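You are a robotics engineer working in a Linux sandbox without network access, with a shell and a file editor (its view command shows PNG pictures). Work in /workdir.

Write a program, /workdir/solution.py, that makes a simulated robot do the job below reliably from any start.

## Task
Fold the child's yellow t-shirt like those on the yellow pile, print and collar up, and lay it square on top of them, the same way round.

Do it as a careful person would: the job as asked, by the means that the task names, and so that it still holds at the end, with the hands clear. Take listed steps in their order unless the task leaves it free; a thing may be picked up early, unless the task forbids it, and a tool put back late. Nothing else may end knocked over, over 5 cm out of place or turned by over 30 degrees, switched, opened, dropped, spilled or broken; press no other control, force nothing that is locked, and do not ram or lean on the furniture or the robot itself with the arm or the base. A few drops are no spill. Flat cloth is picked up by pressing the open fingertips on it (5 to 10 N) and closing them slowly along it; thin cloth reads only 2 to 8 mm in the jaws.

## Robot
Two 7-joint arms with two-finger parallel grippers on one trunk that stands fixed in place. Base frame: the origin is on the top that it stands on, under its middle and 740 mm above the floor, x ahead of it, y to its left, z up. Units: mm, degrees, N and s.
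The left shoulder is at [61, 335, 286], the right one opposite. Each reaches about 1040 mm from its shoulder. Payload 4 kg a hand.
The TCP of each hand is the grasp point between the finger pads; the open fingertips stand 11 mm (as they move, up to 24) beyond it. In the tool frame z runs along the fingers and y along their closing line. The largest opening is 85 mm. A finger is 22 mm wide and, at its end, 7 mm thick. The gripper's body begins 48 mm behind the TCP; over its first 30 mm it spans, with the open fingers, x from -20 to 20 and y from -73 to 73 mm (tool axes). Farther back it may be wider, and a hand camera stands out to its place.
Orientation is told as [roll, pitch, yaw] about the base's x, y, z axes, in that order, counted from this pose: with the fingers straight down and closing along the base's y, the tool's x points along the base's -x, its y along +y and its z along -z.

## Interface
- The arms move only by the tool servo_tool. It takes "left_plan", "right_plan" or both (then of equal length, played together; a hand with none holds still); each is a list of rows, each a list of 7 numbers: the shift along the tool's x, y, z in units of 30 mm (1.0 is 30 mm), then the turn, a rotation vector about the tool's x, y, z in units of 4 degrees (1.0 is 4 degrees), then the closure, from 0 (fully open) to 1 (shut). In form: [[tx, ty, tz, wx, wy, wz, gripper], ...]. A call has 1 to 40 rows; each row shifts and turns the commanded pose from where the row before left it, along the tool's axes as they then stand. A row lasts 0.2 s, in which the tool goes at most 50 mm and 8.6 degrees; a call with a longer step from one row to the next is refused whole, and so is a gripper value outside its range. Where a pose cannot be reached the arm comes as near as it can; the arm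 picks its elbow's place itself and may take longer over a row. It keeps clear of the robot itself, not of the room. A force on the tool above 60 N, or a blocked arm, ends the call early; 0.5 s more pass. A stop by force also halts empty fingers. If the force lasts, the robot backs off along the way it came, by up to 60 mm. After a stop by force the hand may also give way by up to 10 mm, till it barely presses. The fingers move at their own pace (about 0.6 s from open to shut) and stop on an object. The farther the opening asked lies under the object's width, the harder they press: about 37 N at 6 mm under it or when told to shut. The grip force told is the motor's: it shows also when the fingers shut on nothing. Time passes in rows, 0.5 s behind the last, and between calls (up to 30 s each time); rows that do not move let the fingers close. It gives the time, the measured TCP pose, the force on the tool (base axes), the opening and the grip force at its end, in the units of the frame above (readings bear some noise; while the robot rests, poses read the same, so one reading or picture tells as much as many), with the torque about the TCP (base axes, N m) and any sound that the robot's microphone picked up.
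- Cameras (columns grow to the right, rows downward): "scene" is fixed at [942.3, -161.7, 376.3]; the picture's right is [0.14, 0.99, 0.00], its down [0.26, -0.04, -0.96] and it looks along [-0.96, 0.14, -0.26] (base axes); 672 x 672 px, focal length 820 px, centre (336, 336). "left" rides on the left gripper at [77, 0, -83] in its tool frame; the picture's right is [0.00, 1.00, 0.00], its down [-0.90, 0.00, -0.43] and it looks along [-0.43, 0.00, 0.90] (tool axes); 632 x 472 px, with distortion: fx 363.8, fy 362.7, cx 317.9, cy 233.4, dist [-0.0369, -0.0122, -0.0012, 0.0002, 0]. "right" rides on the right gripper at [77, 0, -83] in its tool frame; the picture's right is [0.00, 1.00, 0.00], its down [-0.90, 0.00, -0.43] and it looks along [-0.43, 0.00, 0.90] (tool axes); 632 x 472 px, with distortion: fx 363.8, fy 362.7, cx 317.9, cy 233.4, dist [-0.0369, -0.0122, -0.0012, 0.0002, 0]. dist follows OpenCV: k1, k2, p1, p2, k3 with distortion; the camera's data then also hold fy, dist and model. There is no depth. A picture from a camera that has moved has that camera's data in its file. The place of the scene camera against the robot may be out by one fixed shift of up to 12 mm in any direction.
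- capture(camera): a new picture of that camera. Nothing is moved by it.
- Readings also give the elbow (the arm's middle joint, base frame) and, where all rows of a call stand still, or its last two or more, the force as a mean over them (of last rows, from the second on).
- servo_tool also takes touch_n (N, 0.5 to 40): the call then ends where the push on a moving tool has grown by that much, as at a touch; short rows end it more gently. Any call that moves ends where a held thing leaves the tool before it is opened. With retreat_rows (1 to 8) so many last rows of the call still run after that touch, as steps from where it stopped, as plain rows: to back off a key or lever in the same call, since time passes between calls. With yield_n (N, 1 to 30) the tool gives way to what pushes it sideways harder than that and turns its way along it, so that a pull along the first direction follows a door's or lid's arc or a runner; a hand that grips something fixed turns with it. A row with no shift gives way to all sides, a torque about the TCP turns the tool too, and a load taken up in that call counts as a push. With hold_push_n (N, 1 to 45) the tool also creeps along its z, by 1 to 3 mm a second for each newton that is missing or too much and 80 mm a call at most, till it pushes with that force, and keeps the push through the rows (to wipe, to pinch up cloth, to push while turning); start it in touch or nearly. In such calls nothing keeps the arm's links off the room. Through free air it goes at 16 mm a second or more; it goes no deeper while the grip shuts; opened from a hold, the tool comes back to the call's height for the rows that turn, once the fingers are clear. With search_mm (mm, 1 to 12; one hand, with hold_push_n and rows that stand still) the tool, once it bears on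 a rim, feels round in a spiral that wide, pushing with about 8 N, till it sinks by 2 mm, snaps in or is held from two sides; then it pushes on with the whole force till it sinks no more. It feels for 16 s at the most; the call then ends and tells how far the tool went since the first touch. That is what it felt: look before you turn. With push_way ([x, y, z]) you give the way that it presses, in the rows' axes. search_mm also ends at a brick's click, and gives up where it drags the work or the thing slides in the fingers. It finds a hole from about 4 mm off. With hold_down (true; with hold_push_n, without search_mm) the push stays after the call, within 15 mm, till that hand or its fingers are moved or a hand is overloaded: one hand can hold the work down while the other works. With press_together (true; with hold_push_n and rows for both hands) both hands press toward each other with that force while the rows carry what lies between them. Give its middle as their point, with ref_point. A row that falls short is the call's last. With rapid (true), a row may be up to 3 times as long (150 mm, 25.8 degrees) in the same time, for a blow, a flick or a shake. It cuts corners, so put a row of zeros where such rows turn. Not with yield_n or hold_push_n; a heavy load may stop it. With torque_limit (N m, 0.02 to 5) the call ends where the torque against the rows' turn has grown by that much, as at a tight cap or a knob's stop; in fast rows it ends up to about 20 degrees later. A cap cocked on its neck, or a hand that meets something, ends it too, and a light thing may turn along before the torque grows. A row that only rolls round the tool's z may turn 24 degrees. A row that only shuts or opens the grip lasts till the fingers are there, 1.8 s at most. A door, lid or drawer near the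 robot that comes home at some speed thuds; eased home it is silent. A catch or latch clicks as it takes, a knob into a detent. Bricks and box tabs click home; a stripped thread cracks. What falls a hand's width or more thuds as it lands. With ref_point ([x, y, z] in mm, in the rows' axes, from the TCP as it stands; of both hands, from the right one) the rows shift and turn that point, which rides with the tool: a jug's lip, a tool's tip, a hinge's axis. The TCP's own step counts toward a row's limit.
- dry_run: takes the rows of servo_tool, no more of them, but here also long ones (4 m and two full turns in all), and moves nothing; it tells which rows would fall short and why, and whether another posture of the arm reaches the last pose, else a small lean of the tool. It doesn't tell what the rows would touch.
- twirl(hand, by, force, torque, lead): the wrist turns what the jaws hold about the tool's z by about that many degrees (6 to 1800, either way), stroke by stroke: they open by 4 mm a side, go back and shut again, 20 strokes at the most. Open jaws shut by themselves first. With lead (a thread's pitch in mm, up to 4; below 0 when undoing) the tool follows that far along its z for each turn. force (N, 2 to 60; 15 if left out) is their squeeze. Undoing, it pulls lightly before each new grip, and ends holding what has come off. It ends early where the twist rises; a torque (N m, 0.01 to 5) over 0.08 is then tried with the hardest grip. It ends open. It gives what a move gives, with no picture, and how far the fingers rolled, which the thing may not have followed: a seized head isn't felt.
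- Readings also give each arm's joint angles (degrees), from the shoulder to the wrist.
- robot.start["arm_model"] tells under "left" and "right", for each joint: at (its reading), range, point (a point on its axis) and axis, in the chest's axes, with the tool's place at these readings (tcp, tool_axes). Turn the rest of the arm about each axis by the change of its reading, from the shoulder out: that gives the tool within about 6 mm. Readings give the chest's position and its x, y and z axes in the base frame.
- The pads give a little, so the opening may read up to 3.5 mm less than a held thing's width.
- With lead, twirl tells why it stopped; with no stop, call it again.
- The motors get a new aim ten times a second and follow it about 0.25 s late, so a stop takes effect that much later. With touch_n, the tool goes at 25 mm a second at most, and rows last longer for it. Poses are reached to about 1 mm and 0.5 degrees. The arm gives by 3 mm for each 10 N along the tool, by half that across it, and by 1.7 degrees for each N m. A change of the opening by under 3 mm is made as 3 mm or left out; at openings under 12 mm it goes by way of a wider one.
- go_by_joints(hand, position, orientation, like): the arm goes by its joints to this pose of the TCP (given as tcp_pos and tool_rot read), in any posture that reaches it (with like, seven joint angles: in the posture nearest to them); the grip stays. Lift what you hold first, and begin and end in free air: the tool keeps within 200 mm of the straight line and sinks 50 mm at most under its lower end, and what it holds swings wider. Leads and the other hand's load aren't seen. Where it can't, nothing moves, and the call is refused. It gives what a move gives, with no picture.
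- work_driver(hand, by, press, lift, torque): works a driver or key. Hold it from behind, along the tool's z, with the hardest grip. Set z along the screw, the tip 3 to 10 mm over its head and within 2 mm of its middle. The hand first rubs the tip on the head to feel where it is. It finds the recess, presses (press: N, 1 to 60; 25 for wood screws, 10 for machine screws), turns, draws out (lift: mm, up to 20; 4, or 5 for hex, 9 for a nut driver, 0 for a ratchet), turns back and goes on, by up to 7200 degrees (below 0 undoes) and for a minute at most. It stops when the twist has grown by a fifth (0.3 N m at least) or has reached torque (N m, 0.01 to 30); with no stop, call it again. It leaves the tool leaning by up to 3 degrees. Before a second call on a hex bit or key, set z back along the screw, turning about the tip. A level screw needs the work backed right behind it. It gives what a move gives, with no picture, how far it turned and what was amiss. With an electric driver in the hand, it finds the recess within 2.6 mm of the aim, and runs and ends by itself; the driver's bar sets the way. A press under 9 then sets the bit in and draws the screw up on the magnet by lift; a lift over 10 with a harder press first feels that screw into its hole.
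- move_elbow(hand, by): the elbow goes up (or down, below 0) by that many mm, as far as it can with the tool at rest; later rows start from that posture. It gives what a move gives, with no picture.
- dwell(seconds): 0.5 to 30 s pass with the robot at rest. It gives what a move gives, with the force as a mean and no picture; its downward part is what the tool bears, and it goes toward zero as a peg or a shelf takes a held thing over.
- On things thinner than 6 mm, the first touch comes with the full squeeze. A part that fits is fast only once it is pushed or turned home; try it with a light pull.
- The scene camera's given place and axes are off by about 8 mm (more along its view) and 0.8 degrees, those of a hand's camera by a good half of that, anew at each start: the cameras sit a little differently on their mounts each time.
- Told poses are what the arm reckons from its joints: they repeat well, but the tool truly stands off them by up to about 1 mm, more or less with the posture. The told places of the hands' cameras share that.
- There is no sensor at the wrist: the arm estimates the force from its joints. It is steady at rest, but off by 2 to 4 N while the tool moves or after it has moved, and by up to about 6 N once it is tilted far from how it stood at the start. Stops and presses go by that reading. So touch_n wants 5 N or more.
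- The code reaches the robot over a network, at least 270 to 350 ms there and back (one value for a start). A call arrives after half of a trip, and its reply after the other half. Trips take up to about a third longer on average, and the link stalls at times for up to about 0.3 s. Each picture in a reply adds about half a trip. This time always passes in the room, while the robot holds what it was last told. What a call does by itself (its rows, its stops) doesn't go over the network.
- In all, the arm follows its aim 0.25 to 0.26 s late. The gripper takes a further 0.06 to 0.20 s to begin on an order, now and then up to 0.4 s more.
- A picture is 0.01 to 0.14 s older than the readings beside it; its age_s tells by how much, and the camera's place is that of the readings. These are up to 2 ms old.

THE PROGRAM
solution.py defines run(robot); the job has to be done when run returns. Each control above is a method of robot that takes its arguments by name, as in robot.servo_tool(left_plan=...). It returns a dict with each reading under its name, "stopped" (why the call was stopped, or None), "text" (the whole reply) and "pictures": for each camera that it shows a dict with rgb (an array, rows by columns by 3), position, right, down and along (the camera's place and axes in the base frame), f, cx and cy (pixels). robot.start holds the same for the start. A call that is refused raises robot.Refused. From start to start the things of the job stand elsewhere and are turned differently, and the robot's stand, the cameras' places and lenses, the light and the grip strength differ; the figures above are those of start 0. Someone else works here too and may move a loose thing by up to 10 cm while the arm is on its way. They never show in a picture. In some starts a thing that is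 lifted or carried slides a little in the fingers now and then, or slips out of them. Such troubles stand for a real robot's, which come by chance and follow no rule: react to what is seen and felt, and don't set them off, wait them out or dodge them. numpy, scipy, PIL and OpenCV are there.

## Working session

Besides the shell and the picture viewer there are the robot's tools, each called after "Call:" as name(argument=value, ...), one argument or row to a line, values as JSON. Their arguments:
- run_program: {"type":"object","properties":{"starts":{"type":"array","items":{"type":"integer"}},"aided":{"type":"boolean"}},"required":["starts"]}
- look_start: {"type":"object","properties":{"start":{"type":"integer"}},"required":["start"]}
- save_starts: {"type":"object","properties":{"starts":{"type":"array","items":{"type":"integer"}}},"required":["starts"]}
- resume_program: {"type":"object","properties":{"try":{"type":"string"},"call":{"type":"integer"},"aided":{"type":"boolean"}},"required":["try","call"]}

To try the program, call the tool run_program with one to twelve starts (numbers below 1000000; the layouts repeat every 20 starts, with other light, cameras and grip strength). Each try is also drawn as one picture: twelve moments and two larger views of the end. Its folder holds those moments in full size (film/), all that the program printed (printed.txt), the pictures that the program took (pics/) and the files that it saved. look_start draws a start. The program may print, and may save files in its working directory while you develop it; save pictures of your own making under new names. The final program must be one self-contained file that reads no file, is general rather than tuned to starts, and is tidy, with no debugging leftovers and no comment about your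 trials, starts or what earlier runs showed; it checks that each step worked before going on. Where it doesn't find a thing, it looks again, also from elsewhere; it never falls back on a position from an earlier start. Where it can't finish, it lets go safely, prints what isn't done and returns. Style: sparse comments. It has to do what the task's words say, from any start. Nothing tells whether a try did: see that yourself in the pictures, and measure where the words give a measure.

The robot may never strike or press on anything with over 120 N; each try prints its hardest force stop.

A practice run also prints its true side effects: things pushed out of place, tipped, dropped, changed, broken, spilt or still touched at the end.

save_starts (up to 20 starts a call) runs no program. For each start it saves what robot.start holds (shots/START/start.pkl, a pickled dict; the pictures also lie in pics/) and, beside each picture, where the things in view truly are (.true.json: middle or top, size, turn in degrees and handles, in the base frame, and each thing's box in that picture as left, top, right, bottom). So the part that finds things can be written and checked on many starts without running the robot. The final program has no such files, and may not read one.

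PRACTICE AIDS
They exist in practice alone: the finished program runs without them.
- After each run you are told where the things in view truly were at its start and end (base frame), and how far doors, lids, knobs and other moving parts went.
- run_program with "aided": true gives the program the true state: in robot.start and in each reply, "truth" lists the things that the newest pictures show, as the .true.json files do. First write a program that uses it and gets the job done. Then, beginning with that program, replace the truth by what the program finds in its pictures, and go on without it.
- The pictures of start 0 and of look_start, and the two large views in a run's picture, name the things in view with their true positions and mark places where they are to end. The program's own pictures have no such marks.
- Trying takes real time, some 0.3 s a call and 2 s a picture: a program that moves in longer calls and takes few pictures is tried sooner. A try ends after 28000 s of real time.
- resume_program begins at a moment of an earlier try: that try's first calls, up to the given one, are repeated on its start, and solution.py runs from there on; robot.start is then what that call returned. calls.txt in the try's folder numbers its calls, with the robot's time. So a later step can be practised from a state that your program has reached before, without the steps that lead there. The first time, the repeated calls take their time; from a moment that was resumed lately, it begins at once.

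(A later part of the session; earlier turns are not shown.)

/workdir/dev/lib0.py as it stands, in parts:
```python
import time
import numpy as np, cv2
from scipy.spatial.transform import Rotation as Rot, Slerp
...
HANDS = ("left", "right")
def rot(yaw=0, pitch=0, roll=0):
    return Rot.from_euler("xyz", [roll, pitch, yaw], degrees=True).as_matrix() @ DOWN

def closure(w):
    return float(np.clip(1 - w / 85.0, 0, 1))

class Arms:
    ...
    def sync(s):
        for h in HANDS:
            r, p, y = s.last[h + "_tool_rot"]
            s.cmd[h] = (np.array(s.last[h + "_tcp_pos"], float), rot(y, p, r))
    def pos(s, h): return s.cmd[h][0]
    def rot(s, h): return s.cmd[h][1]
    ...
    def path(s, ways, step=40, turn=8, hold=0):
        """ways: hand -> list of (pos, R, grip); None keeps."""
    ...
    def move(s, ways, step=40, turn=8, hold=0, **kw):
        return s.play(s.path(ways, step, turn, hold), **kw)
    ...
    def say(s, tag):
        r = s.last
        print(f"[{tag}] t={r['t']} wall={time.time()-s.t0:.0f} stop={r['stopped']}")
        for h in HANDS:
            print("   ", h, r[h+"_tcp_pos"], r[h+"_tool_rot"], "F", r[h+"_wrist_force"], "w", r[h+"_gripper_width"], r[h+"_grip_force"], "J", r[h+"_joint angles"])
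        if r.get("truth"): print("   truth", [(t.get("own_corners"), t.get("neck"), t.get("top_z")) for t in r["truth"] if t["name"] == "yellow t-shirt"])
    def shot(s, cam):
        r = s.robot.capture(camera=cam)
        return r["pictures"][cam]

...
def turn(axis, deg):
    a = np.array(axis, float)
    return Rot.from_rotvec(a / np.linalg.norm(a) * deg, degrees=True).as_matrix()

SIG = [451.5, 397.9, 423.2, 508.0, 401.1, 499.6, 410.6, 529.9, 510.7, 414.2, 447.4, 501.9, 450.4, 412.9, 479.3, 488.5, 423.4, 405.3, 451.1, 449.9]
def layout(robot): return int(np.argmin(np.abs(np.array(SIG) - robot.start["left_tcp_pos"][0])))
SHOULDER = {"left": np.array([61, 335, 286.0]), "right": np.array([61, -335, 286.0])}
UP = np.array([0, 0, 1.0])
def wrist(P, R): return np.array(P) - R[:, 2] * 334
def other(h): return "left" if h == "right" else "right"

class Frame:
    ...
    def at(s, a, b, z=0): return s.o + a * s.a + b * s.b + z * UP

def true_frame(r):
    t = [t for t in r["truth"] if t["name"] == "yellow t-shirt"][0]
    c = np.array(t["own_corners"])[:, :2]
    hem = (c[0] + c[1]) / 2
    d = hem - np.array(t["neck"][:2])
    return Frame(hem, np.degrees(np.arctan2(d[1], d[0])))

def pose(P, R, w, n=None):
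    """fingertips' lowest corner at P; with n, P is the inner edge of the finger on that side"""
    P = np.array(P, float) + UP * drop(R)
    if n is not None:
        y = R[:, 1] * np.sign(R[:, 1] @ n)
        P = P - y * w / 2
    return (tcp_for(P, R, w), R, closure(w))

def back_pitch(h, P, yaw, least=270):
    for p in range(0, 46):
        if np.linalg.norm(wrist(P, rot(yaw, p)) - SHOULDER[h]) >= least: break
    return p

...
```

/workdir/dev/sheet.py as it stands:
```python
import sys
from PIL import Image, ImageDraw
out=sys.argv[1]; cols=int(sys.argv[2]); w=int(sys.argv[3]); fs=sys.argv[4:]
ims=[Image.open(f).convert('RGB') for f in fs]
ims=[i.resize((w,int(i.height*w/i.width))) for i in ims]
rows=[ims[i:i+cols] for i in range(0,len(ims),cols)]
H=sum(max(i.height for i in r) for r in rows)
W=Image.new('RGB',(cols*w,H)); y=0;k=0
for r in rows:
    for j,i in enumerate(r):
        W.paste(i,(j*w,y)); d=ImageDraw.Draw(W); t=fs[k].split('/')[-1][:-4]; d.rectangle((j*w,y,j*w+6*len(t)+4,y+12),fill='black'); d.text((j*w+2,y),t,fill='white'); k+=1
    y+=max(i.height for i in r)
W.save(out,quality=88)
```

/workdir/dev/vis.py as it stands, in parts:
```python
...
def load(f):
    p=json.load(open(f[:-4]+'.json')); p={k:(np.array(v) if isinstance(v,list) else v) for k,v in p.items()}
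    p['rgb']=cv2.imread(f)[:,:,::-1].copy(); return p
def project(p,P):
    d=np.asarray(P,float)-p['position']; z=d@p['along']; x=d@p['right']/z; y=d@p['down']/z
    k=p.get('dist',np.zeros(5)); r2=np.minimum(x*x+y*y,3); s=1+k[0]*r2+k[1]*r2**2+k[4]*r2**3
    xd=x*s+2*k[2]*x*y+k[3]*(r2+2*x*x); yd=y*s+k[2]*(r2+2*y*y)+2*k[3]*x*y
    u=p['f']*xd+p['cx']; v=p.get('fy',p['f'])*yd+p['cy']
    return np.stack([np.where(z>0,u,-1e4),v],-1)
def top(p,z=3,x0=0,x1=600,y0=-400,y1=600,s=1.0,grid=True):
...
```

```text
truly, at the start (base frame, mm): yellow t-shirt middle [269.0, -92.0, 2.0], its own corners (two of the hem, then the upper outer ends) [[479.0, 52.0, 2.0], [469.0, -249.0, 3.0], [160.0, -318.0, 3.0], [176.0, 142.0, 3.0]], the middle of its top edge [89.0, -86.0, 2.0], 100% lying open; folded yellow t-shirt middle [358.0, 305.0, 30.0], turned 85.0 degrees; folded yellow t-shirt middle [364.0, 299.0, 10.0], turned 83.0 degrees; indigo packet middle [315.0, -560.0, 11.0], turned 98.0 degrees
truly, at the end (base frame, mm): yellow t-shirt middle [274.0, -88.0, 7.0], its own corners (two of the hem, then the upper outer ends) [[473.0, -35.0, 13.0], [468.0, -147.0, 11.0], [183.0, -52.0, 17.0], [177.0, -113.0, 20.0]], the middle of its top edge [94.0, -85.0, 2.0], 57% lying open; folded yellow t-shirt middle [358.0, 305.0, 30.0], turned 85.0 degrees; folded yellow t-shirt middle [364.0, 299.0, 10.0], turned 83.0 degrees
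truly, parts that move: brown mailer right inner wall turns from 90 (shut) to 0 (open) degrees: 0 at the start, 0 to 0 on the way, 0 at the end
, 20.9, -41.8, 98.5, 14.4, 76.0, 175.3]
    right [383.4, -95.6, 330.1] [-0.3, 25.0, -0.3] F [-0.8, -1.1, -1.2] w 59.6 0.0 J [-4.9, 46.4, -75.1, 68.3, 22.4, 107.0, 116.3]
   truth [([[480.0, 47.0, 2.0], [466.0, -151.0, 12.0], [182.0, -52.0, 22.0], [175.0, 135.0, 2.0]], [92.0, -94.0, 2.0], 23.0)]
side 1 pitch 4 {'left': array([190.86380377, 117.61170835,   0.        ]), 'right': array([458.13173811,  29.08212361,   0.        ])}
[down] t=24.6 wall=118 stop=None
    left [192.1, 137.7, 24.8] [-3.4, 3.7, -2.2] F [-1.7, 2.8, 9.7] w 33.6 1.5 J [18.6, 38.9, -41.4, 145.1, 80.8, 19.8, 49.0]
    right [459.6, 45.6, 25.2] [-4.1, -0.1, -1.8] F [-1.6, 0.5, 4.7] w 30.0 0.1 J [19.4, 64.5, -52.8, 79.0, 54.4, 67.1, 97.2]
   truth [([[480.0, 47.0, 2.0], [466.0, -151.0, 12.0], [182.0, -52.0, 22.0], [175.0, 135.0, 1.0]], [92.0, -94.0, 2.0], 23.0)]
[shut] t=26.7 wall=141 stop=None
    left [193.5, 120.3, 25.8] [-3.8, 4.0, -1.9] F [0.6, 1.8, 4.6] w 2.0 37.7 J [19.1, 39.8, -43.4, 142.6, 75.9, 21.3, 52.1]
    right [458.9, 32.3, 26.3] [-4.0, -0.5, -1.8] F [-1.2, 2.1, 2.8] w 2.4 4.3 J [17.8, 63.3, -52.7, 81.9, 54.8, 65.7, 96.6]
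   truth [([[479.0, 33.0, 1.0], [468.0, -147.0, 11.0], [185.0, -43.0, 20.0], [176.0, 120.0, 2.0]], [93.0, -86.0, 2.0], 22.0)]
[over] t=30.0 wall=180 stop=None
    left [183.6, -109.4, 38.8] [0.2, 0.0, -2.0] F [1.1, -0.1, 0.5] w 2.0 37.8 J [42.6, 54.5, -52.8, 102.4, 54.5, 53.0, 61.6]
    right [456.5, -47.1, 34.8] [20.0, -0.2, -2.0] F [-0.6, 0.1, 0.3] w 1.6 37.8 J [-11.9, 60.6, -60.5, 108.3, 62.6, 36.0, 99.6]
   truth [([[473.0, -37.0, 9.0], [468.0, -147.0, 11.0], [183.0, -54.0, 17.0], [169.0, -107.0, 11.0]], [94.0, -85.0, 2.0], 26.0)]
[off] t=31.9 wall=192 stop=None
    left [182.8, -124.2, 89.9] [0.1, 0.0, -2.0] F [0.7, 0.3, -0.7] w 20.0 0.0 J [42.0, 51.0, -56.7, 97.6, 48.9, 59.6, 66.1]
    right [455.7, -62.8, 84.8] [19.9, -0.3, -2.0] F [-0.6, 0.2, -0.8] w 19.6 0.1 J [-16.9, 56.6, -67.0, 108.1, 56.0, 41.8, 104.6]
   truth [([[473.0, -35.0, 13.0], [468.0, -147.0, 11.0], [183.0, -52.0, 17.0], [177.0, -113.0, 20.0]], [94.0, -85.0, 2.0], 26.0)]
[look] t=36.5 wall=198 stop=None
    left [400.3, 400.3, 250.3] [-0.3, 10.0, -0.3] F [0.3, -2.2, -0.8] w 20.0 0.1 J [-58.3, 50.2, -94.2, 97.7, 43.4, 95.7, 139.8]
    right [384.6, -95.5, 330.1] [0.0, 24.9, -0.1] F [-1.9, 0.2, -0.1] w 59.2 0.0 J [-5.1, 46.3, -74.9, 68.3, 22.3, 106.8, 116.6]
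   truth [([[473.0, -35.0, 13.0], [468.0, -147.0, 11.0], [183.0, -52.0, 17.0], [177.0, -113.0, 20.0]], [94.0, -85.0, 2.0], 26.0)]

start 6: the program ran to its end; ended at 36 s after 18 calls; force stops 0; side effects: none; picture: runs/006_start6/film.png
truly, at the start (base frame, mm): yellow t-shirt middle [319.0, -50.0, 2.0], its own corners (two of the hem, then the upper outer ends) [[534.0, 87.0, 2.0], [513.0, -214.0, 3.0], [203.0, -272.0, 3.0], [234.0, 187.0, 3.0]], the middle of its top edge [140.0, -37.0, 2.0], 100% lying open; folded yellow t-shirt middle [394.0, 356.0, 30.0], turned 68.0 degrees; folded yellow t-shirt middle [398.0, 349.0, 10.0], turned 66.0 degrees
truly, at the end (base frame, mm): yellow t-shirt middle [324.0, -47.0, 7.0], its own corners (two of the hem, then the upper outer ends) [[526.0, -21.0, 17.0], [516.0, -113.0, 10.0], [249.0, -21.0, 19.0], [223.0, -78.0, 19.0]], the middle of its top edge [145.0, -36.0, 2.0], 56% lying open; folded yellow t-shirt middle [394.0, 356.0, 30.0], turned 68.0 degrees; folded yellow t-shirt middle [398.0, 349.0, 10.0], turned 66.0 degrees
, 31.1, -68.1, 97.9, 26.8, 81.4, 160.5]
    right [434.2, -57.2, 329.6] [-0.1, 24.9, -0.3] F [-0.7, -1.1, -1.0] w 59.6 0.0 J [14.2, 41.9, -34.7, 52.3, 5.3, 109.7, 135.6]
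   truth [([[534.0, 83.0, 2.0], [516.0, -116.0, 10.0], [245.0, -18.0, 29.0], [233.0, 182.0, 3.0]], [142.0, -44.0, 2.0], 30.0)]
side 1 pitch 0 {'left': array([267.57862451, 149.55904737,   0.        ]), 'right': array([512.30245122,  64.57659779,   0.        ])}
[down] t=22.1 wall=119 stop=None
    left [268.1, 167.4, 24.7] [-3.8, -0.1, -4.0] F [2.2, 0.5, 8.0] w 32.8 0.1 J [16.7, 33.8, -22.9, 141.7, 64.3, 10.3, 84.4]
    right [512.7, 81.4, 24.9] [-4.1, 0.1, -3.8] F [-0.4, -1.1, 3.8] w 30.4 0.0 J [34.1, 61.5, -21.8, 62.1, 24.3, 63.7, 118.8]
   truth [([[534.0, 84.0, 2.0], [516.0, -116.0, 10.0], [245.0, -18.0, 29.0], [233.0, 182.0, 2.0]], [142.0, -44.0, 2.0], 30.0)]
[shut] t=24.3 wall=141 stop=None
    left [267.3, 152.6, 26.0] [-3.9, -0.2, -4.2] F [1.8, 1.5, 6.9] w 2.4 32.3 J [17.9, 34.2, -25.0, 140.4, 62.3, 12.0, 83.9]
    right [512.5, 68.5, 26.3] [-3.9, -0.1, -3.7] F [0.5, 1.0, 3.2] w 2.8 33.0 J [32.8, 60.1, -21.8, 65.3, 24.6, 61.7, 118.9]
   truth [([[530.0, 67.0, 11.0], [516.0, -113.0, 10.0], [247.0, -13.0, 29.0], [243.0, 169.0, 8.0]], [144.0, -38.0, 2.0], 30.0)]
[over] t=27.6 wall=181 stop=None
    left [253.9, -53.6, 40.1] [-0.1, -0.1, -4.2] F [0.7, 1.6, 0.8] w 2.4 32.6 J [36.7, 46.3, -40.3, 108.3, 44.2, 42.1, 81.4]
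    right [506.4, -11.1, 34.4] [20.1, 0.0, -3.8] F [1.5, -1.5, 0.7] w 2.4 32.8 J [4.3, 52.2, -35.3, 97.0, 21.2, 27.6, 132.9]
   truth [([[524.0, -7.0, 21.0], [516.0, -113.0, 10.0], [248.0, -26.0, 17.0], [229.0, -38.0, 29.0]], [145.0, -36.0, 2.0], 30.0)]
[off] t=29.6 wall=194 stop=None
    left [250.1, -98.7, 70.8] [-0.2, 0.0, -4.1] F [1.2, -1.4, -0.5] w 19.6 0.1 J [39.4, 46.8, -43.1, 99.3, 40.2, 50.3, 83.9]
    right [503.6, -56.7, 64.5] [20.1, -0.1, -3.8] F [2.1, -0.9, -1.4] w 19.6 0.0 J [-3.0, 47.9, -38.2, 100.5, 19.1, 30.1, 137.8]
   truth [([[526.0, -21.0, 17.0], [516.0, -113.0, 10.0], [249.0, -21.0, 19.0], [223.0, -78.0, 19.0]], [145.0, -36.0, 2.0], 25.0)]
[look] t=34.9 wall=201 stop=None
    left [400.9, 399.2, 250.2] [0.0, 10.2, -0.3] F [1.6, 0.1, -0.6] w 19.6 0.0 J [-53.1, 29.4, -64.3, 97.8, 24.8, 80.5, 163.2]
    right [434.0, -57.4, 329.8] [0.1, 25.0, -0.2] F [1.7, -1.7, -0.3] w 59.2 0.1 J [12.4, 42.9, -39.7, 52.3, 7.9, 109.8, 133.6]
   truth [([[526.0, -21.0, 17.0], [516.0, -113.0, 10.0], [249.0, -21.0, 19.0], [223.0, -78.0, 19.0]], [145.0, -36.0, 2.0], 25.0)]
```

```bash
ls /workdir/runs
```

```text
002_start1
003_start0
004_start0
005_start2
005_start3
005_start4
005_start5
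006_start0
006_start11
006_start12
006_start15
006_start17
006_start19
006_start2
006_start3
006_start4
006_start5
006_start6
006_start9
```

```bash
cd /workdir; head -1 runs/006_start2/printed.txt | cut -c1-100; grep -h NOTE runs/006*/printed.txt | cut -c1-200; cat > dev/tops.py <<'EOF'
import sys,glob,re; sys.path.insert(0,'/workdir/dev')
from vis import *
# usage: tops.py out cols scale idx(list, from the end) cam dirs...
out,cols,s,idx,cam=sys.argv[1],int(sys.argv[2]),float(sys.argv[3]),eval(sys.argv[4]),sys.argv[5]
ims=[]
for d in sys.argv[6:]:
    fs=sorted(glob.glob(f'{d}/pics/*_{cam}.png'))
    for i in idx:
        try: p=load(fs[i])
        except IndexError: continue
        c=p['position']-p['along']*p['position'][2]/p['along'][2]
        im=top(p,10,c[0]-250,c[0]+200,c[1]-170,c[1]+170,s,False)
        cv2.putText(im,d.split('_')[-1],(2,14),0,0.5,(255,0,0),1); ims.append(im)
h=min(i.shape[0] for i in ims); w=min(i.shape[1] for i in ims); ims=[i[:h,:w] for i in ims]
while len(ims)%cols: ims.append(ims[0]*0)
cv2.imwrite(out,np.vstack([np.hstack(ims[i:i+cols]) for i in range(0,len(ims),cols)])[:,:,::-1],[1,88])
EOF
python3 dev/tops.py v/a.jpg 6 0.95 "[-1]" right $(for s in 2 3 4 5 9 15 17 0 19 11 12 6; do echo runs/006_start$s; done)
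```

```text
/workdir/runs/006_start2 {'bite': 22, 'sbite': 24, 'fixed': 1, 'roll': 40, 'sroll': 0, 'k': 0.7, 'br
   NOTE ['left hand out of reach, approached as far as the arm can: row 11 (row 11: the arm would meet the other arm; short by 11.0 mm and 0.0 degrees)']
   NOTE ['left hand out of reach, approached as far as the arm can: row 1 (row 1: the arm would meet the other arm; short by 5.0 mm and 0.0 degrees)']
   NOTE ['left hand out of reach, approached as far as the arm can: row 1 (row 1: the arm would meet the other arm; short by 35.0 mm and 0.0 degrees)']
   NOTE ['left hand out of reach, approached as far as the arm can: row 1 (row 1: the arm would meet the other arm; short by 7.0 mm and 0.0 degrees)']
   NOTE ["left hand out of reach, approached as far as the arm can: row 4 (row 4: the arm would meet the robot's body; short by 13.0 mm and 0.0 degrees)"]
```

View /workdir/v/a.jpg

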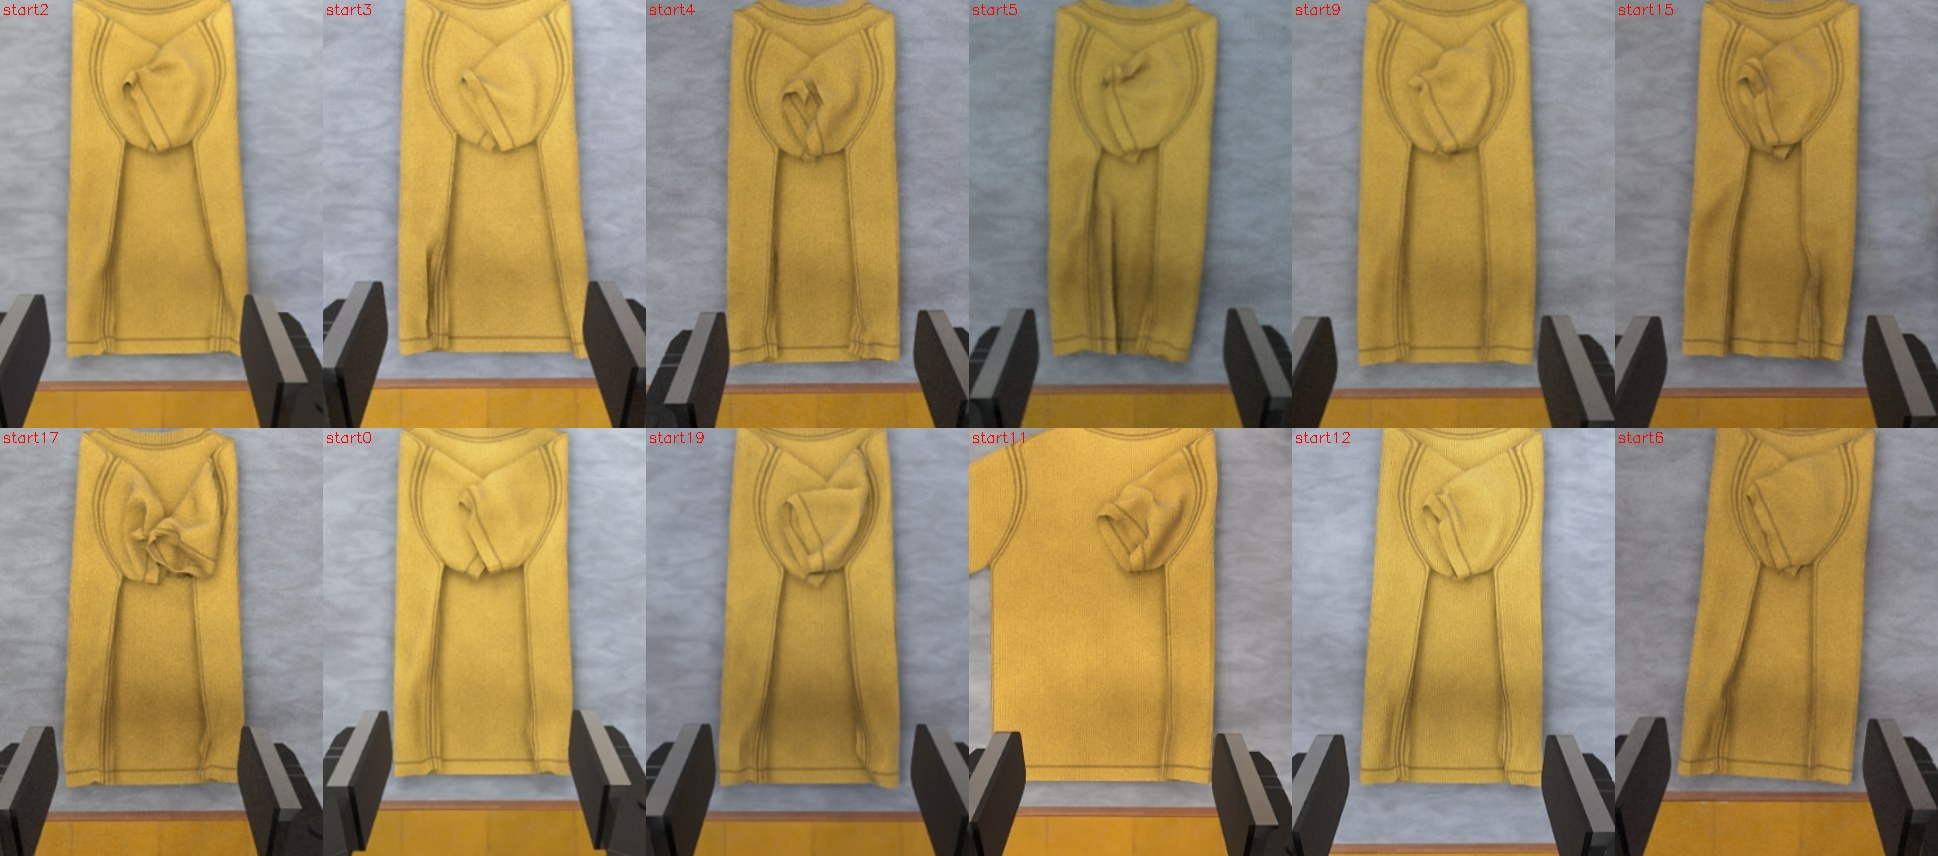

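```bash
cd /workdir; grep -v truth runs/006_start11/printed.txt | head -14 | cut -c1-190; python3 dev/sheet.py v/a.jpg 4 400 runs/006_start11/film/0[1-3]*.png runs/006_start9/film/02*.png
```

```text
/workdir/runs/006_start11 {'bite': 22, 'sbite': 24, 'fixed': 1, 'roll': 20, 'sroll': 0, 'k': 0.7, 'brush': 1, 'press': 2.0, 'sa': -290, 'hend': 12}
side -1 pitch 2 {'left': array([440., -17.,   0.]), 'right': array([170.  , -96.81,   0.  ])}
   NOTE ['left hand out of reach, approached as far as the arm can: row 11 (row 11: the arm would meet the other arm; short by 11.0 mm and 0.0 degrees)']
   NOTE ['left hand out of reach, approached as far as the arm can: row 1 (row 1: the arm would meet the other arm; short by 5.0 mm and 0.0 degrees)']
[down] t=6.1 wall=6 stop=None
    left [445.5, 19.0, 128.5] [3.5, -0.1, -0.2] F [-0.4, 1.7, 0.5] w 30.0 0.0 J [79.3, 58.5, 78.1, 90.8, -54.6, 79.1, -175.3]
    right [221.4, -104.0, 124.7] [3.4, 2.0, 0.0] F [-0.3, 0.5, -0.1] w 32.1 0.0 J [46.7, 13.3, -3.8, 133.2, -5.3, 32.3, 134.0]
   NOTE ['left hand out of reach, approached as far as the arm can: row 1 (row 1: the arm would meet the other arm; short by 35.0 mm and 0.0 degrees)']
[shut] t=7.1 wall=8 stop=None
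    left [445.8, 17.8, 125.1] [3.5, -0.1, -0.2] F [-1.0, 1.9, 1.0] w 30.0 0.1 J [79.2, 58.9, 77.9, 90.7, -54.8, 78.9, -175.4]
    right [204.5, -107.1, 90.6] [3.8, 1.7, 0.1] F [0.3, 0.5, 0.3] w 32.1 0.1 J [48.4, 17.8, -5.0, 138.4, -5.7, 22.0, 132.1]
   NOTE ['left hand out of reach, approached as far as the arm can: row 1 (row 1: the arm would meet the other arm; short by 7.0 mm and 0.0 degrees)']
[over] t=8.7 wall=11 stop=None
    left [443.8, 8.4, 102.2] [3.0, 0.1, -0.1] F [0.4, 0.7, 1.2] w 0.0 35.0 J [79.1, 60.6, 75.9, 91.3, -57.1, 77.0, -175.5]
```

View /workdir/v/a.jpg

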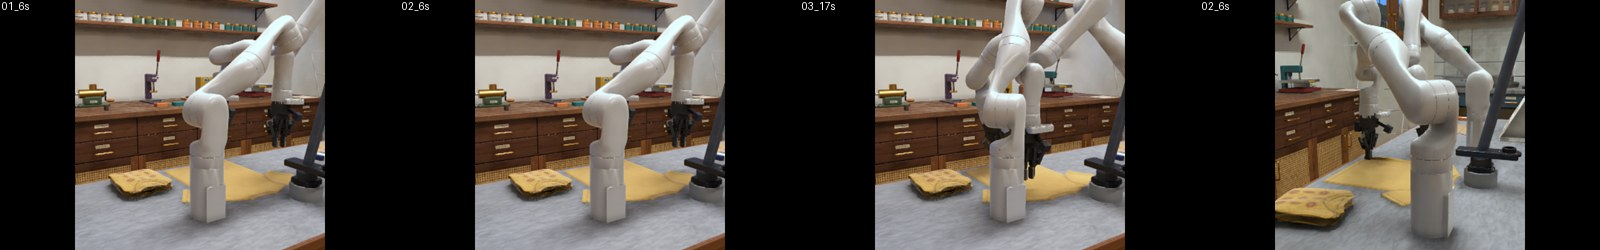

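```bash
cd /workdir; python3 - <<'EOF'
s=open('dev/lib0.py').read()
s=s.replace('import time\n','import time, os, builtins\ndef print(*a): builtins.print(*a, file=open("log.txt", "a"))\n')
s=s.replace('''def layout(robot): return int(np.argmin(np.abs(np.array(SIG) - robot.start["left_tcp_pos"][0])))''','''def number(): return int(os.getcwd().split("start")[-1].split("_")[0])''')
s+='''

def project(p, P):
    d = np.asarray(P, float) - p["position"]; z = d @ p["along"]; x = d @ p["right"] / z; y = d @ p["down"] / z
    k = p.get("dist", np.zeros(5)); r2 = np.minimum(x*x + y*y, 3); s = 1 + k[0]*r2 + k[1]*r2**2
    xd = x*s + 2*k[2]*x*y + k[3]*(r2 + 2*x*x); yd = y*s + k[2]*(r2 + 2*y*y) + 2*k[3]*x*y
    return np.stack([np.where(z > 0, p["f"]*xd + p["cx"], -1e4), p.get("fy", p["f"])*yd + p["cy"]], -1)

def blob(p, F, z, seed, a0=-460, a1=120, b0=-170, b1=170):
    a, b = np.meshgrid(np.arange(a0, a1), np.arange(b0, b1), indexing="ij")
    uv = project(p, F.o + a[..., None] * F.a + b[..., None] * F.b + z * UP).astype(np.float32)
    im = cv2.remap(p["rgb"], uv[..., 0], uv[..., 1], cv2.INTER_LINEAR).astype(float) + 1
    m = ((im[..., 2] / im[..., 1] < 0.68) & (im[..., 1] / im[..., 0] > 0.66) & (im[..., 1] > 30)).astype(np.uint8)
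    m = cv2.morphologyEx(m, cv2.MORPH_OPEN, np.ones((5, 5)))
    n, lab = cv2.connectedComponents(m)
    k = lab[int(seed[0] - a0), int(seed[1] - b0)]
    return a[lab == k], b[lab == k]

PARK = {"left": ([400, 330, 250], 30), "right": ([400, -330, 250], -30)}
def posture(A):
    for h in HANDS:
        if abs(A.last[h + "_joint angles"][6] - 130) > 90:
            A.last = A.robot.go_by_joints(hand=h, position=PARK[h][0], orientation=[0, 0, PARK[h][1]], like=[-25, 25, -30, 100, 15, 60, 140]); A.sync()
def park(A, hs=HANDS):
    A.move({h: [(PARK[h][0], rot(PARK[h][1]))] for h in hs}, step=48)
def look(A, h, x, y, z=330, pitch=25):
    o = other(h)
    A.move({h: [([x, y, z], rot(0, pitch), 0)], o: [(PARK[o][0], rot(PARK[o][1]))]}, step=48)
    return A.shot(h)
def need_pitch(h, P, R, F, least=272, lo=0):
    for p in np.arange(lo, 46):
        if np.linalg.norm(wrist(P, turn(F.b, p) @ R) - SHOULDER[h]) >= least: break
    return p

def pinch(A, Q, R, w, n, z, N=6):
    hs = list(Q)
    A.move({h: [pose(Q[h] + UP * z[h], R[h], w[h], n)] for h in hs}, step=6)
    A.say("down")
    A.move({h: [pose(Q[h] + UP * z[h], R[h], w[h] * (1 - max(i - 0.5, 0) / (N - 0.5)), n)[:2] + (closure(w[h] * (1 - max(i - 1, 0) / (N - 1))),) for i in range(1, N + 1)] for h in hs})
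    A.say("shut")

def release(A, Q, R, n, brush=35, dip=2, w=20):
    W = {}
    for h in Q:
        W[h] = [pose(Q[h] + n * 1, R[h], 0)[:2] + (closure(w),), pose(Q[h] + n * 5, R[h], w), pose(Q[h] + n * (5 + brush) / 2 - UP * dip, R[h], w), pose(Q[h] + n * brush - UP * dip, R[h], w), pose(Q[h] + n * (brush + 10) + UP * 35, R[h], w)]
    A.move(W)
    A.say("off")

def side(A, F, sg, V):
    hs = "left" if sg > 0 else "right"; hc = other(hs)
    n = -sg * F.b
    a_ = {hs: -290, hc: -20}
    b_ = {hs: 231 - V["sbite"], hc: 149 - V["bite"]}
    w_ = {hs: V["sbite"] + 8, hc: V["bite"] + 8}
    Q = {h: F.at(a_[h], sg * b_[h]) for h in HANDS}
    p0 = back_pitch(hs, Q[hs], F.yaw)
    lean = turn(np.cross(UP, n), -4)
    R0 = {hs: lean @ rot(F.yaw, p0), hc: lean @ rot(F.yaw, 0)}
    A.move({h: [pose(Q[h] + [40 * (h == hs), 0, 90], R0[h], w_[h], n), pose(Q[h] + UP * 12, R0[h], w_[h], n)] for h in HANDS}, step=48)
    pinch(A, Q, R0, w_, n, {hs: 0.5, hc: 0})
    W = {h: [] for h in HANDS}
    for t in np.linspace(0, 1, 13)[1:]:
        for h in HANDS:
            r = b_[h] - 90
            b = 90 + r * np.cos(np.pi * t) + (V["sshort"] if h == hs else 6) * t
            P = F.at(a_[h], sg * b, 3 + V["k"] * r * np.sin(np.pi * t) + (12 + (4 if h == hs and sg > 0 else 0) - 3) * min(1, 3 * t))
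            pit = max(p0 * (1 - t), back_pitch(h, P, F.yaw)) if h == hs else 0
            R = turn(np.cross(UP, n), -4 + 4 * t) @ rot(F.yaw, pit)
            W[h].append(pose(P, R, 0))
            Q[h], R0[h] = P, R
    A.move(W, step=35)
    A.say("over")
    release(A, Q, R0, n)
    A.move({hs: [(A.pos(hs) + [20, sg * 60, 100],)], hc: [(A.pos(hc) + [0, -sg * 100, 100], rot(0, 0))]}, step=48)

def pile_frame(r):
    t = max([t for t in r["truth"] if t["name"] == "folded yellow t-shirt"], key=lambda t: t["centre"][2])
    return Frame(t["centre"], t["yaw"] - 90)
'''
open('dev/lib0.py','w').write(s)
EOF
cat > dev/e5.py <<'EOF'
BASE = dict(bite=22, sbite=24, k=0.55, sshort=16, two=1, hb=68, splay=22, hbite=25, hk=0.7, chest=205, hend=26, hbrush=35, neck=160, tbite=30, tth=6, bulge=0.4, tilt=30)
VAR = {2: {}, 22: dict(hbite=32, tbite=40), 42: dict(hk=0.5, tbite=24), 62: dict(hbrush=6, tilt=0), 82: dict(hend=18, bulge=0.8), 102: dict(hb=55, splay=26, bulge=0),
       122: dict(two=0), 142: dict(two=0, hk=0.45, tbite=50, tth=8), 162: dict(chest=215, hend=20, tth=3), 182: dict(hk=0.9, tilt=45)}

def half(A, F, V):
    n = -F.a
    hs = HANDS if V["two"] else ["right"]
    sg = {"left": 1, "right": -1}
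    b = V["hb"] * V["two"]
    base = {h: turn(F.a, -sg[h] * V["splay"] * V["two"]) @ rot(F.yaw + sg[h] * 90) for h in hs}
    th = 4 if V["two"] else 2
    lean = np.degrees(th / (V["hbite"] + 8))
    R = {h: turn(F.b, lean) @ base[h] for h in hs}
    Q = {h: F.at(3 - V["hbite"], sg[h] * b) for h in hs}
    w = {h: V["hbite"] + 8 for h in hs}
    if not V["two"]: park(A, ["left"])
    A.move({h: [pose(Q[h] + UP * 110 + sg[h] * F.b * 70, R[h], w[h], n), pose(Q[h] + UP * 22, R[h], w[h], n)] for h in hs}, step=48)
    pinch(A, Q, R, w, n, {h: th - 2 for h in hs})
    A.shot("right")
    D = max(V["neck"] - (F.o[0] - 391), 15)
    fold = -391 + 3 + V["chest"] + D
    r = 391 - V["chest"] - V["hbite"]
    W = {h: [pose(F.at(3 - V["hbite"] + D * t, sg[h] * b, 15), R[h], 0) for t in (0.2, 0.6, 1)] for h in hs}
    for t in np.linspace(0, 1, 15)[1:]:
        for h in hs:
            Q[h] = F.at(fold + r * np.cos(np.pi * t) + 14 * t, sg[h] * b, 15 + V["hk"] * r * np.sin(np.pi * t) + (V["hend"] - 15) * t)
        p = max(need_pitch(h, Q[h], base[h], F) for h in hs)
        for h in hs:
            R[h] = turn(F.b, max(p, lean * (1 - t))) @ base[h]
            W[h].append(pose(Q[h], R[h], 0))
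    A.move(W, step=35)
    A.say("half"); A.shot("right"); A.shot("scene")
    release(A, Q, R, n, V["hbrush"])
    A.move({h: [(A.pos(h) + [80, sg[h] * 30, 110],)] for h in hs}, step=48)
    return fold

def single(A, F, G, fa, fb, V):
    h = "left"; n = -F.a
    w = V["tbite"] + 8
    lean = np.degrees((V["tth"] + 2) / w)
    R = turn(F.b, lean) @ rot(F.yaw + 90)
    Q = F.at(fa - V["tbite"], fb)
    A.move({"left": [pose(Q + [0, 100, 150], R, w, n), pose(Q + UP * 40, R, w, n)], "right": [([450, -330, 200], rot(0)), ([450, -330, 200], rot(0))]}, step=48)
    pinch(A, {h: Q}, {h: R}, {h: w}, n, {h: V["tth"]})
    A.shot("left")
    L = V["chest"] - V["tbite"] * 0.7
    top = L + 41 + 25
    W = [pose(Q + UP * (10 + (L - 10) * np.sin(t)) + n * 0.5 * L * (1 - np.cos(t)), turn(F.b, lean * (1 - t / 1.571)) @ rot(F.yaw + 90), 0) for t in np.linspace(0, np.pi / 2, 8)[1:]]
    P0 = Q + n * 0.5 * L + UP * top
    P1 = G.at(-100, 0, top)
    for t in np.linspace(0, 1, 13):
        W.append(pose(P0 + (P1 - P0) * t + [60 * np.sin(np.pi * t), 0, 0], rot(F.yaw + 90 + t * (180 + G.yaw - F.yaw)), 0))
    A.move({h: W}, step=30)
    A.say("hang"); A.shot("scene")
    W = []
    for t in np.linspace(0, 1, 13):
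        c = np.array([np.sin(t * np.pi / 2), np.cos(t * np.pi / 2)]) * V["bulge"] + np.array([t, 1 - t]) * (1 - V["bulge"])
        Q = G.at(-100 + L * c[0], 0, 41 + 14 * t + L * c[1]); R = turn(G.b, V["tilt"] * t) @ rot(G.yaw + 270)
        W.append(pose(Q, R, 0))
    A.move({h: W}, step=25)
    A.say("laid")
    release(A, {h: Q}, {h: R}, G.a, 25, 0, 30)
    A.move({h: [(A.pos(h) + [0, 0, 100],), (G.at(0, 0, 250), rot(G.yaw + 180))]})

def run(robot):
    A = Arms(robot)
    V = dict(BASE, **VAR[number()]); print(V)
    F = true_frame(robot.start); G = pile_frame(robot.start)
    posture(A)
    side(A, F, -1, V)
    side(A, F, 1, V)
    look(A, "right", *F.at(-130, 0)[:2]); A.say("look")
    park(A)
    fold = half(A, F, V)
    p = look(A, "right", *F.at(fold - 30, 0)[:2], 250); A.say("look")
    a, b = blob(p, F, 10, (fold - 100, 0), a1=int(490 - F.o[0]))
    fa = np.percentile(a[abs(b) < 40], 99.7); fb = (b[a > fa - 60].min() + b[a > fa - 60].max()) / 2
    print("fold", fold, fa, fb, a.min(), b.min(), b.max())
    single(A, F, G, fa, fb, V)
    A.shot("left"); A.shot("scene"); A.say("end")
EOF
cat dev/lib0.py dev/e5.py > solution.py; python3 -c "import solution"
```

```text
(no output)
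```

Call:
run_program(
  starts=[2,22,42,62,82,102,122,142,162,182],
  aided=true,
)

```text
start 2: the program ran to its end; ended at 82 s after 37 calls; force stops 0; side effects: none; picture: runs/007_start2/film.png
truly, at the start (base frame, mm): yellow t-shirt middle [255.0, 10.0, 2.0], its own corners (two of the hem, then the upper outer ends) [[460.0, 161.0, 2.0], [460.0, -141.0, 3.0], [154.0, -220.0, 3.0], [154.0, 240.0, 3.0]], the middle of its top edge [75.0, 10.0, 2.0], 100% lying open; folded yellow t-shirt middle [357.0, 339.0, 30.0], turned 88.0 degrees; folded yellow t-shirt middle [363.0, 333.0, 10.0], turned 85.0 degrees
truly, at the end (base frame, mm): yellow t-shirt middle [332.0, 340.0, 62.0], its own corners (two of the hem, then the upper outer ends) [[299.0, 255.0, 27.0], [315.0, 382.0, 42.0], [259.0, 296.0, 40.0], [251.0, 330.0, 70.0]], the middle of its top edge [287.0, 362.0, 47.0], 26% lying open; folded yellow t-shirt middle [355.0, 350.0, 30.0], turned 91.0 degrees; folded yellow t-shirt middle [362.0, 334.0, 10.0], turned 85.0 degrees

start 22: the program ran to its end; ended at 80 s after 37 calls; force stops 0; side effects: none; picture: runs/007_start22/film.png
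truly, at the start (base frame, mm): yellow t-shirt middle [255.0, 10.0, 2.0], its own corners (two of the hem, then the upper outer ends) [[460.0, 161.0, 2.0], [460.0, -141.0, 3.0], [154.0, -220.0, 3.0], [154.0, 240.0, 3.0]], the middle of its top edge [75.0, 10.0, 2.0], 100% lying open; folded yellow t-shirt middle [357.0, 339.0, 30.0], turned 88.0 degrees; folded yellow t-shirt middle [363.0, 333.0, 10.0], turned 85.0 degrees
truly, at the end (base frame, mm): yellow t-shirt middle [353.0, 325.0, 55.0], its own corners (two of the hem, then the upper outer ends) [[305.0, 289.0, 42.0], [340.0, 376.0, 42.0], [228.0, 337.0, 1.0], [312.0, 232.0, 4.0]], the middle of its top edge [315.0, 349.0, 44.0], 28% lying open; folded yellow t-shirt middle [357.0, 340.0, 30.0], turned 88.0 degrees; folded yellow t-shirt middle [363.0, 334.0, 10.0], turned 85.0 degrees; brown mailer right inner wall middle [338.0, -623.0, 2.0], turned to 0.0 degrees (shut 90.0, open 0.0)
truly, parts that move: brown mailer right inner wall turns from 90 (shut) to 0 (open) degrees: 0 at the start, 0 to 0 on the way, 0 at the end

start 42: the program ran to its end; ended at 85 s after 37 calls; force stops 0; side effects: none; picture: runs/007_start42/film.png
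truly, at the start (base frame, mm): yellow t-shirt middle [255.0, 10.0, 2.0], its own corners (two of the hem, then the upper outer ends) [[460.0, 161.0, 2.0], [460.0, -141.0, 3.0], [154.0, -220.0, 3.0], [154.0, 240.0, 3.0]], the middle of its top edge [75.0, 10.0, 2.0], 100% lying open; folded yellow t-shirt middle [357.0, 339.0, 30.0], turned 88.0 degrees; folded yellow t-shirt middle [363.0, 333.0, 10.0], turned 85.0 degrees
truly, at the end (base frame, mm): yellow t-shirt middle [350.0, 345.0, 63.0], its own corners (two of the hem, then the upper outer ends) [[284.0, 331.0, 42.0], [278.0, 449.0, 42.0], [335.0, 382.0, 47.0], [273.0, 252.0, 6.0]], the middle of its top edge [324.0, 359.0, 44.0], 28% lying open; folded yellow t-shirt middle [356.0, 339.0, 30.0], turned 88.0 degrees; folded yellow t-shirt middle [361.0, 333.0, 10.0], turned 85.0 degrees

start 62: the program ran to its end; ended at 84 s after 37 calls; force stops 0; side effects: none; picture: runs/007_start62/film.png
truly, at the start (base frame, mm): yellow t-shirt middle [255.0, 10.0, 2.0], its own corners (two of the hem, then the upper outer ends) [[460.0, 161.0, 2.0], [460.0, -141.0, 3.0], [154.0, -220.0, 3.0], [154.0, 240.0, 3.0]], the middle of its top edge [75.0, 10.0, 2.0], 100% lying open; folded yellow t-shirt middle [357.0, 339.0, 30.0], turned 88.0 degrees; folded yellow t-shirt middle [363.0, 333.0, 10.0], turned 85.0 degrees
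truly, at the end (base frame, mm): yellow t-shirt middle [324.0, 325.0, 65.0], its own corners (two of the hem, then the upper outer ends) [[287.0, 239.0, 19.0], [299.0, 303.0, 55.0], [331.0, 312.0, 41.0], [243.0, 358.0, 61.0]], the middle of its top edge [250.0, 274.0, 73.0], 23% lying open; folded yellow t-shirt middle [364.0, 338.0, 30.0], turned 86.0 degrees; folded yellow t-shirt middle [363.0, 320.0, 10.0], turned 84.0 degrees

start 82: the program ran to its end; ended at 83 s after 37 calls; force stops 0; side effects: none; picture: runs/007_start82/film.png
truly, at the start (base frame, mm): yellow t-shirt middle [255.0, 10.0, 2.0], its own corners (two of the hem, then the upper outer ends) [[460.0, 161.0, 2.0], [460.0, -141.0, 3.0], [154.0, -220.0, 3.0], [154.0, 240.0, 3.0]], the middle of its top edge [75.0, 10.0, 2.0], 100% lying open; folded yellow t-shirt middle [357.0, 339.0, 30.0], turned 88.0 degrees; folded yellow t-shirt middle [363.0, 333.0, 10.0], turned 85.0 degrees
truly, at the end (base frame, mm): yellow t-shirt middle [358.0, 338.0, 58.0], its own corners (two of the hem, then the upper outer ends) [[325.0, 293.0, 43.0], [318.0, 419.0, 44.0], [243.0, 368.0, 1.0], [278.0, 249.0, 22.0]], the middle of its top edge [334.0, 354.0, 45.0], 29% lying open; folded yellow t-shirt middle [360.0, 337.0, 30.0], turned 86.0 degrees; folded yellow t-shirt middle [368.0, 327.0, 10.0], turned 85.0 degrees; brown mailer right inner wall middle [338.0, -623.0, 2.0], turned to 0.0 degrees (shut 90.0, open 0.0)
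truly, parts that move: brown mailer right inner wall turns from 90 (shut) to 0 (open) degrees: 0 at the start, 0 to 0 on the way, 0 at the end

start 102: the program ran to its end; ended at 90 s after 37 calls; force stops 0; side effects: none; picture: runs/007_start102/film.png
truly, at the start (base frame, mm): yellow t-shirt middle [255.0, 10.0, 2.0], its own corners (two of the hem, then the upper outer ends) [[460.0, 161.0, 2.0], [460.0, -141.0, 3.0], [154.0, -220.0, 3.0], [154.0, 240.0, 3.0]], the middle of its top edge [75.0, 10.0, 2.0], 100% lying open; folded yellow t-shirt middle [357.0, 339.0, 30.0], turned 88.0 degrees; folded yellow t-shirt middle [363.0, 333.0, 10.0], turned 85.0 degrees
truly, at the end (base frame, mm): yellow t-shirt middle [350.0, 337.0, 62.0], its own corners (two of the hem, then the upper outer ends) [[320.0, 294.0, 42.0], [297.0, 342.0, 53.0], [330.0, 305.0, 42.0], [285.0, 269.0, 50.0]], the middle of its top edge [303.0, 331.0, 73.0], 24% lying open; folded yellow t-shirt middle [358.0, 333.0, 30.0], turned 88.0 degrees; folded yellow t-shirt middle [359.0, 323.0, 10.0], turned 85.0 degrees; brown mailer right inner wall middle [338.0, -623.0, 2.0], turned to 0.0 degrees (shut 90.0, open 0.0)
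truly, parts that move: brown mailer right inner wall turns from 90 (shut) to 0 (open) degrees: 0 at the start, 0 to 0 on the way, 0 at the end

start 122: the program ran to its end; ended at 83 s after 38 calls; force stops 0; side effects: none; picture: runs/007_start122/film.png
truly, at the start (base frame, mm): yellow t-shirt middle [255.0, 10.0, 2.0], its own corners (two of the hem, then the upper outer ends) [[460.0, 161.0, 2.0], [460.0, -141.0, 3.0], [154.0, -220.0, 3.0], [154.0, 240.0, 3.0]], the middle of its top edge [75.0, 10.0, 2.0], 100% lying open; folded yellow t-shirt middle [357.0, 339.0, 30.0], turned 88.0 degrees; folded yellow t-shirt middle [363.0, 333.0, 10.0], turned 85.0 degrees; indigo packet middle [265.0, -510.0, 11.0], turned 98.0 degrees
truly, at the end (base frame, mm): yellow t-shirt middle [322.0, 273.0, 46.0], its own corners (two of the hem, then the upper outer ends) [[360.0, 337.0, 76.0], [352.0, 328.0, 88.0], [316.0, 228.0, 8.0], [161.0, 159.0, 12.0]], the middle of its top edge [361.0, 197.0, 2.0], 31% lying open; folded yellow t-shirt middle [352.0, 339.0, 30.0], turned 87.0 degrees; folded yellow t-shirt middle [357.0, 331.0, 10.0], turned 84.0 degrees; indigo packet middle [265.0, -510.0, 11.0], turned 98.0 degrees; brown mailer right inner wall middle [338.0, -623.0, 2.0], turned to 0.0 degrees (shut 90.0, open 0.0)
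truly, parts that move: brown mailer right inner wall turns from 90 (shut) to 0 (open) degrees: 0 at the start, 0 to 0 on the way, 0 at the end

start 142: the program ran to its end; ended at 84 s after 38 calls; force stops 0; side effects: none; picture: runs/007_start142/film.png
truly, at the start (base frame, mm): yellow t-shirt middle [255.0, 10.0, 2.0], its own corners (two of the hem, then the upper outer ends) [[460.0, 161.0, 2.0], [460.0, -141.0, 3.0], [154.0, -220.0, 3.0], [154.0, 240.0, 3.0]], the middle of its top edge [75.0, 10.0, 2.0], 100% lying open; folded yellow t-shirt middle [357.0, 339.0, 30.0], turned 88.0 degrees; folded yellow t-shirt middle [363.0, 333.0, 10.0], turned 85.0 degrees
truly, at the end (base frame, mm): yellow t-shirt middle [364.0, 345.0, 58.0], its own corners (two of the hem, then the upper outer ends) [[350.0, 317.0, 43.0], [378.0, 384.0, 51.0], [341.0, 321.0, 42.0], [286.0, 256.0, 42.0]], the middle of its top edge [287.0, 338.0, 45.0], 26% lying open; folded yellow t-shirt middle [365.0, 310.0, 30.0], turned 86.0 degrees; folded yellow t-shirt middle [352.0, 304.0, 10.0], turned 83.0 degrees; brown mailer right inner wall middle [338.0, -623.0, 2.0], turned to 0.0 degrees (shut 90.0, open 0.0)
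truly, parts that move: brown mailer right inner wall turns from 90 (shut) to 0 (open) degrees: 0 at the start, 0 to 0 on the way, 0 at the end

start 162: the program ran to its end; ended at 82 s after 37 calls; force stops 0; side effects: none; picture: runs/007_start162/film.png
truly, at the start (base frame, mm): yellow t-shirt middle [255.0, 10.0, 2.0], its own corners (two of the hem, then the upper outer ends) [[460.0, 161.0, 2.0], [460.0, -141.0, 3.0], [154.0, -220.0, 3.0], [154.0, 240.0, 3.0]], the middle of its top edge [75.0, 10.0, 2.0], 100% lying open; folded yellow t-shirt middle [357.0, 339.0, 30.0], turned 88.0 degrees; folded yellow t-shirt middle [363.0, 333.0, 10.0], turned 85.0 degrees
truly, at the end (base frame, mm): yellow t-shirt middle [355.0, 339.0, 58.0], its own corners (two of the hem, then the upper outer ends) [[316.0, 322.0, 42.0], [310.0, 448.0, 7.0], [238.0, 380.0, 3.0], [265.0, 266.0, 32.0]], the middle of its top edge [333.0, 358.0, 42.0], 31% lying open; folded yellow t-shirt middle [358.0, 342.0, 30.0], turned 88.0 degrees; folded yellow t-shirt middle [364.0, 334.0, 10.0], turned 85.0 degrees

start 182: the program ran to its end; ended at 85 s after 37 calls; force stops 0; side effects: none; picture: runs/007_start182/film.png
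truly, at the start (base frame, mm): yellow t-shirt middle [255.0, 10.0, 2.0], its own corners (two of the hem, then the upper outer ends) [[460.0, 161.0, 2.0], [460.0, -141.0, 3.0], [154.0, -220.0, 3.0], [154.0, 240.0, 3.0]], the middle of its top edge [75.0, 10.0, 2.0], 100% lying open; folded yellow t-shirt middle [357.0, 339.0, 30.0], turned 88.0 degrees; folded yellow t-shirt middle [363.0, 333.0, 10.0], turned 85.0 degrees
truly, at the end (base frame, mm): yellow t-shirt middle [344.0, 346.0, 61.0], its own corners (two of the hem, then the upper outer ends) [[319.0, 316.0, 50.0], [314.0, 413.0, 42.0], [231.0, 363.0, 12.0], [258.0, 300.0, 38.0]], the middle of its top edge [313.0, 357.0, 55.0], 27% lying open; folded yellow t-shirt middle [360.0, 329.0, 30.0], turned 86.0 degrees; folded yellow t-shirt middle [363.0, 324.0, 10.0], turned 84.0 degrees
```

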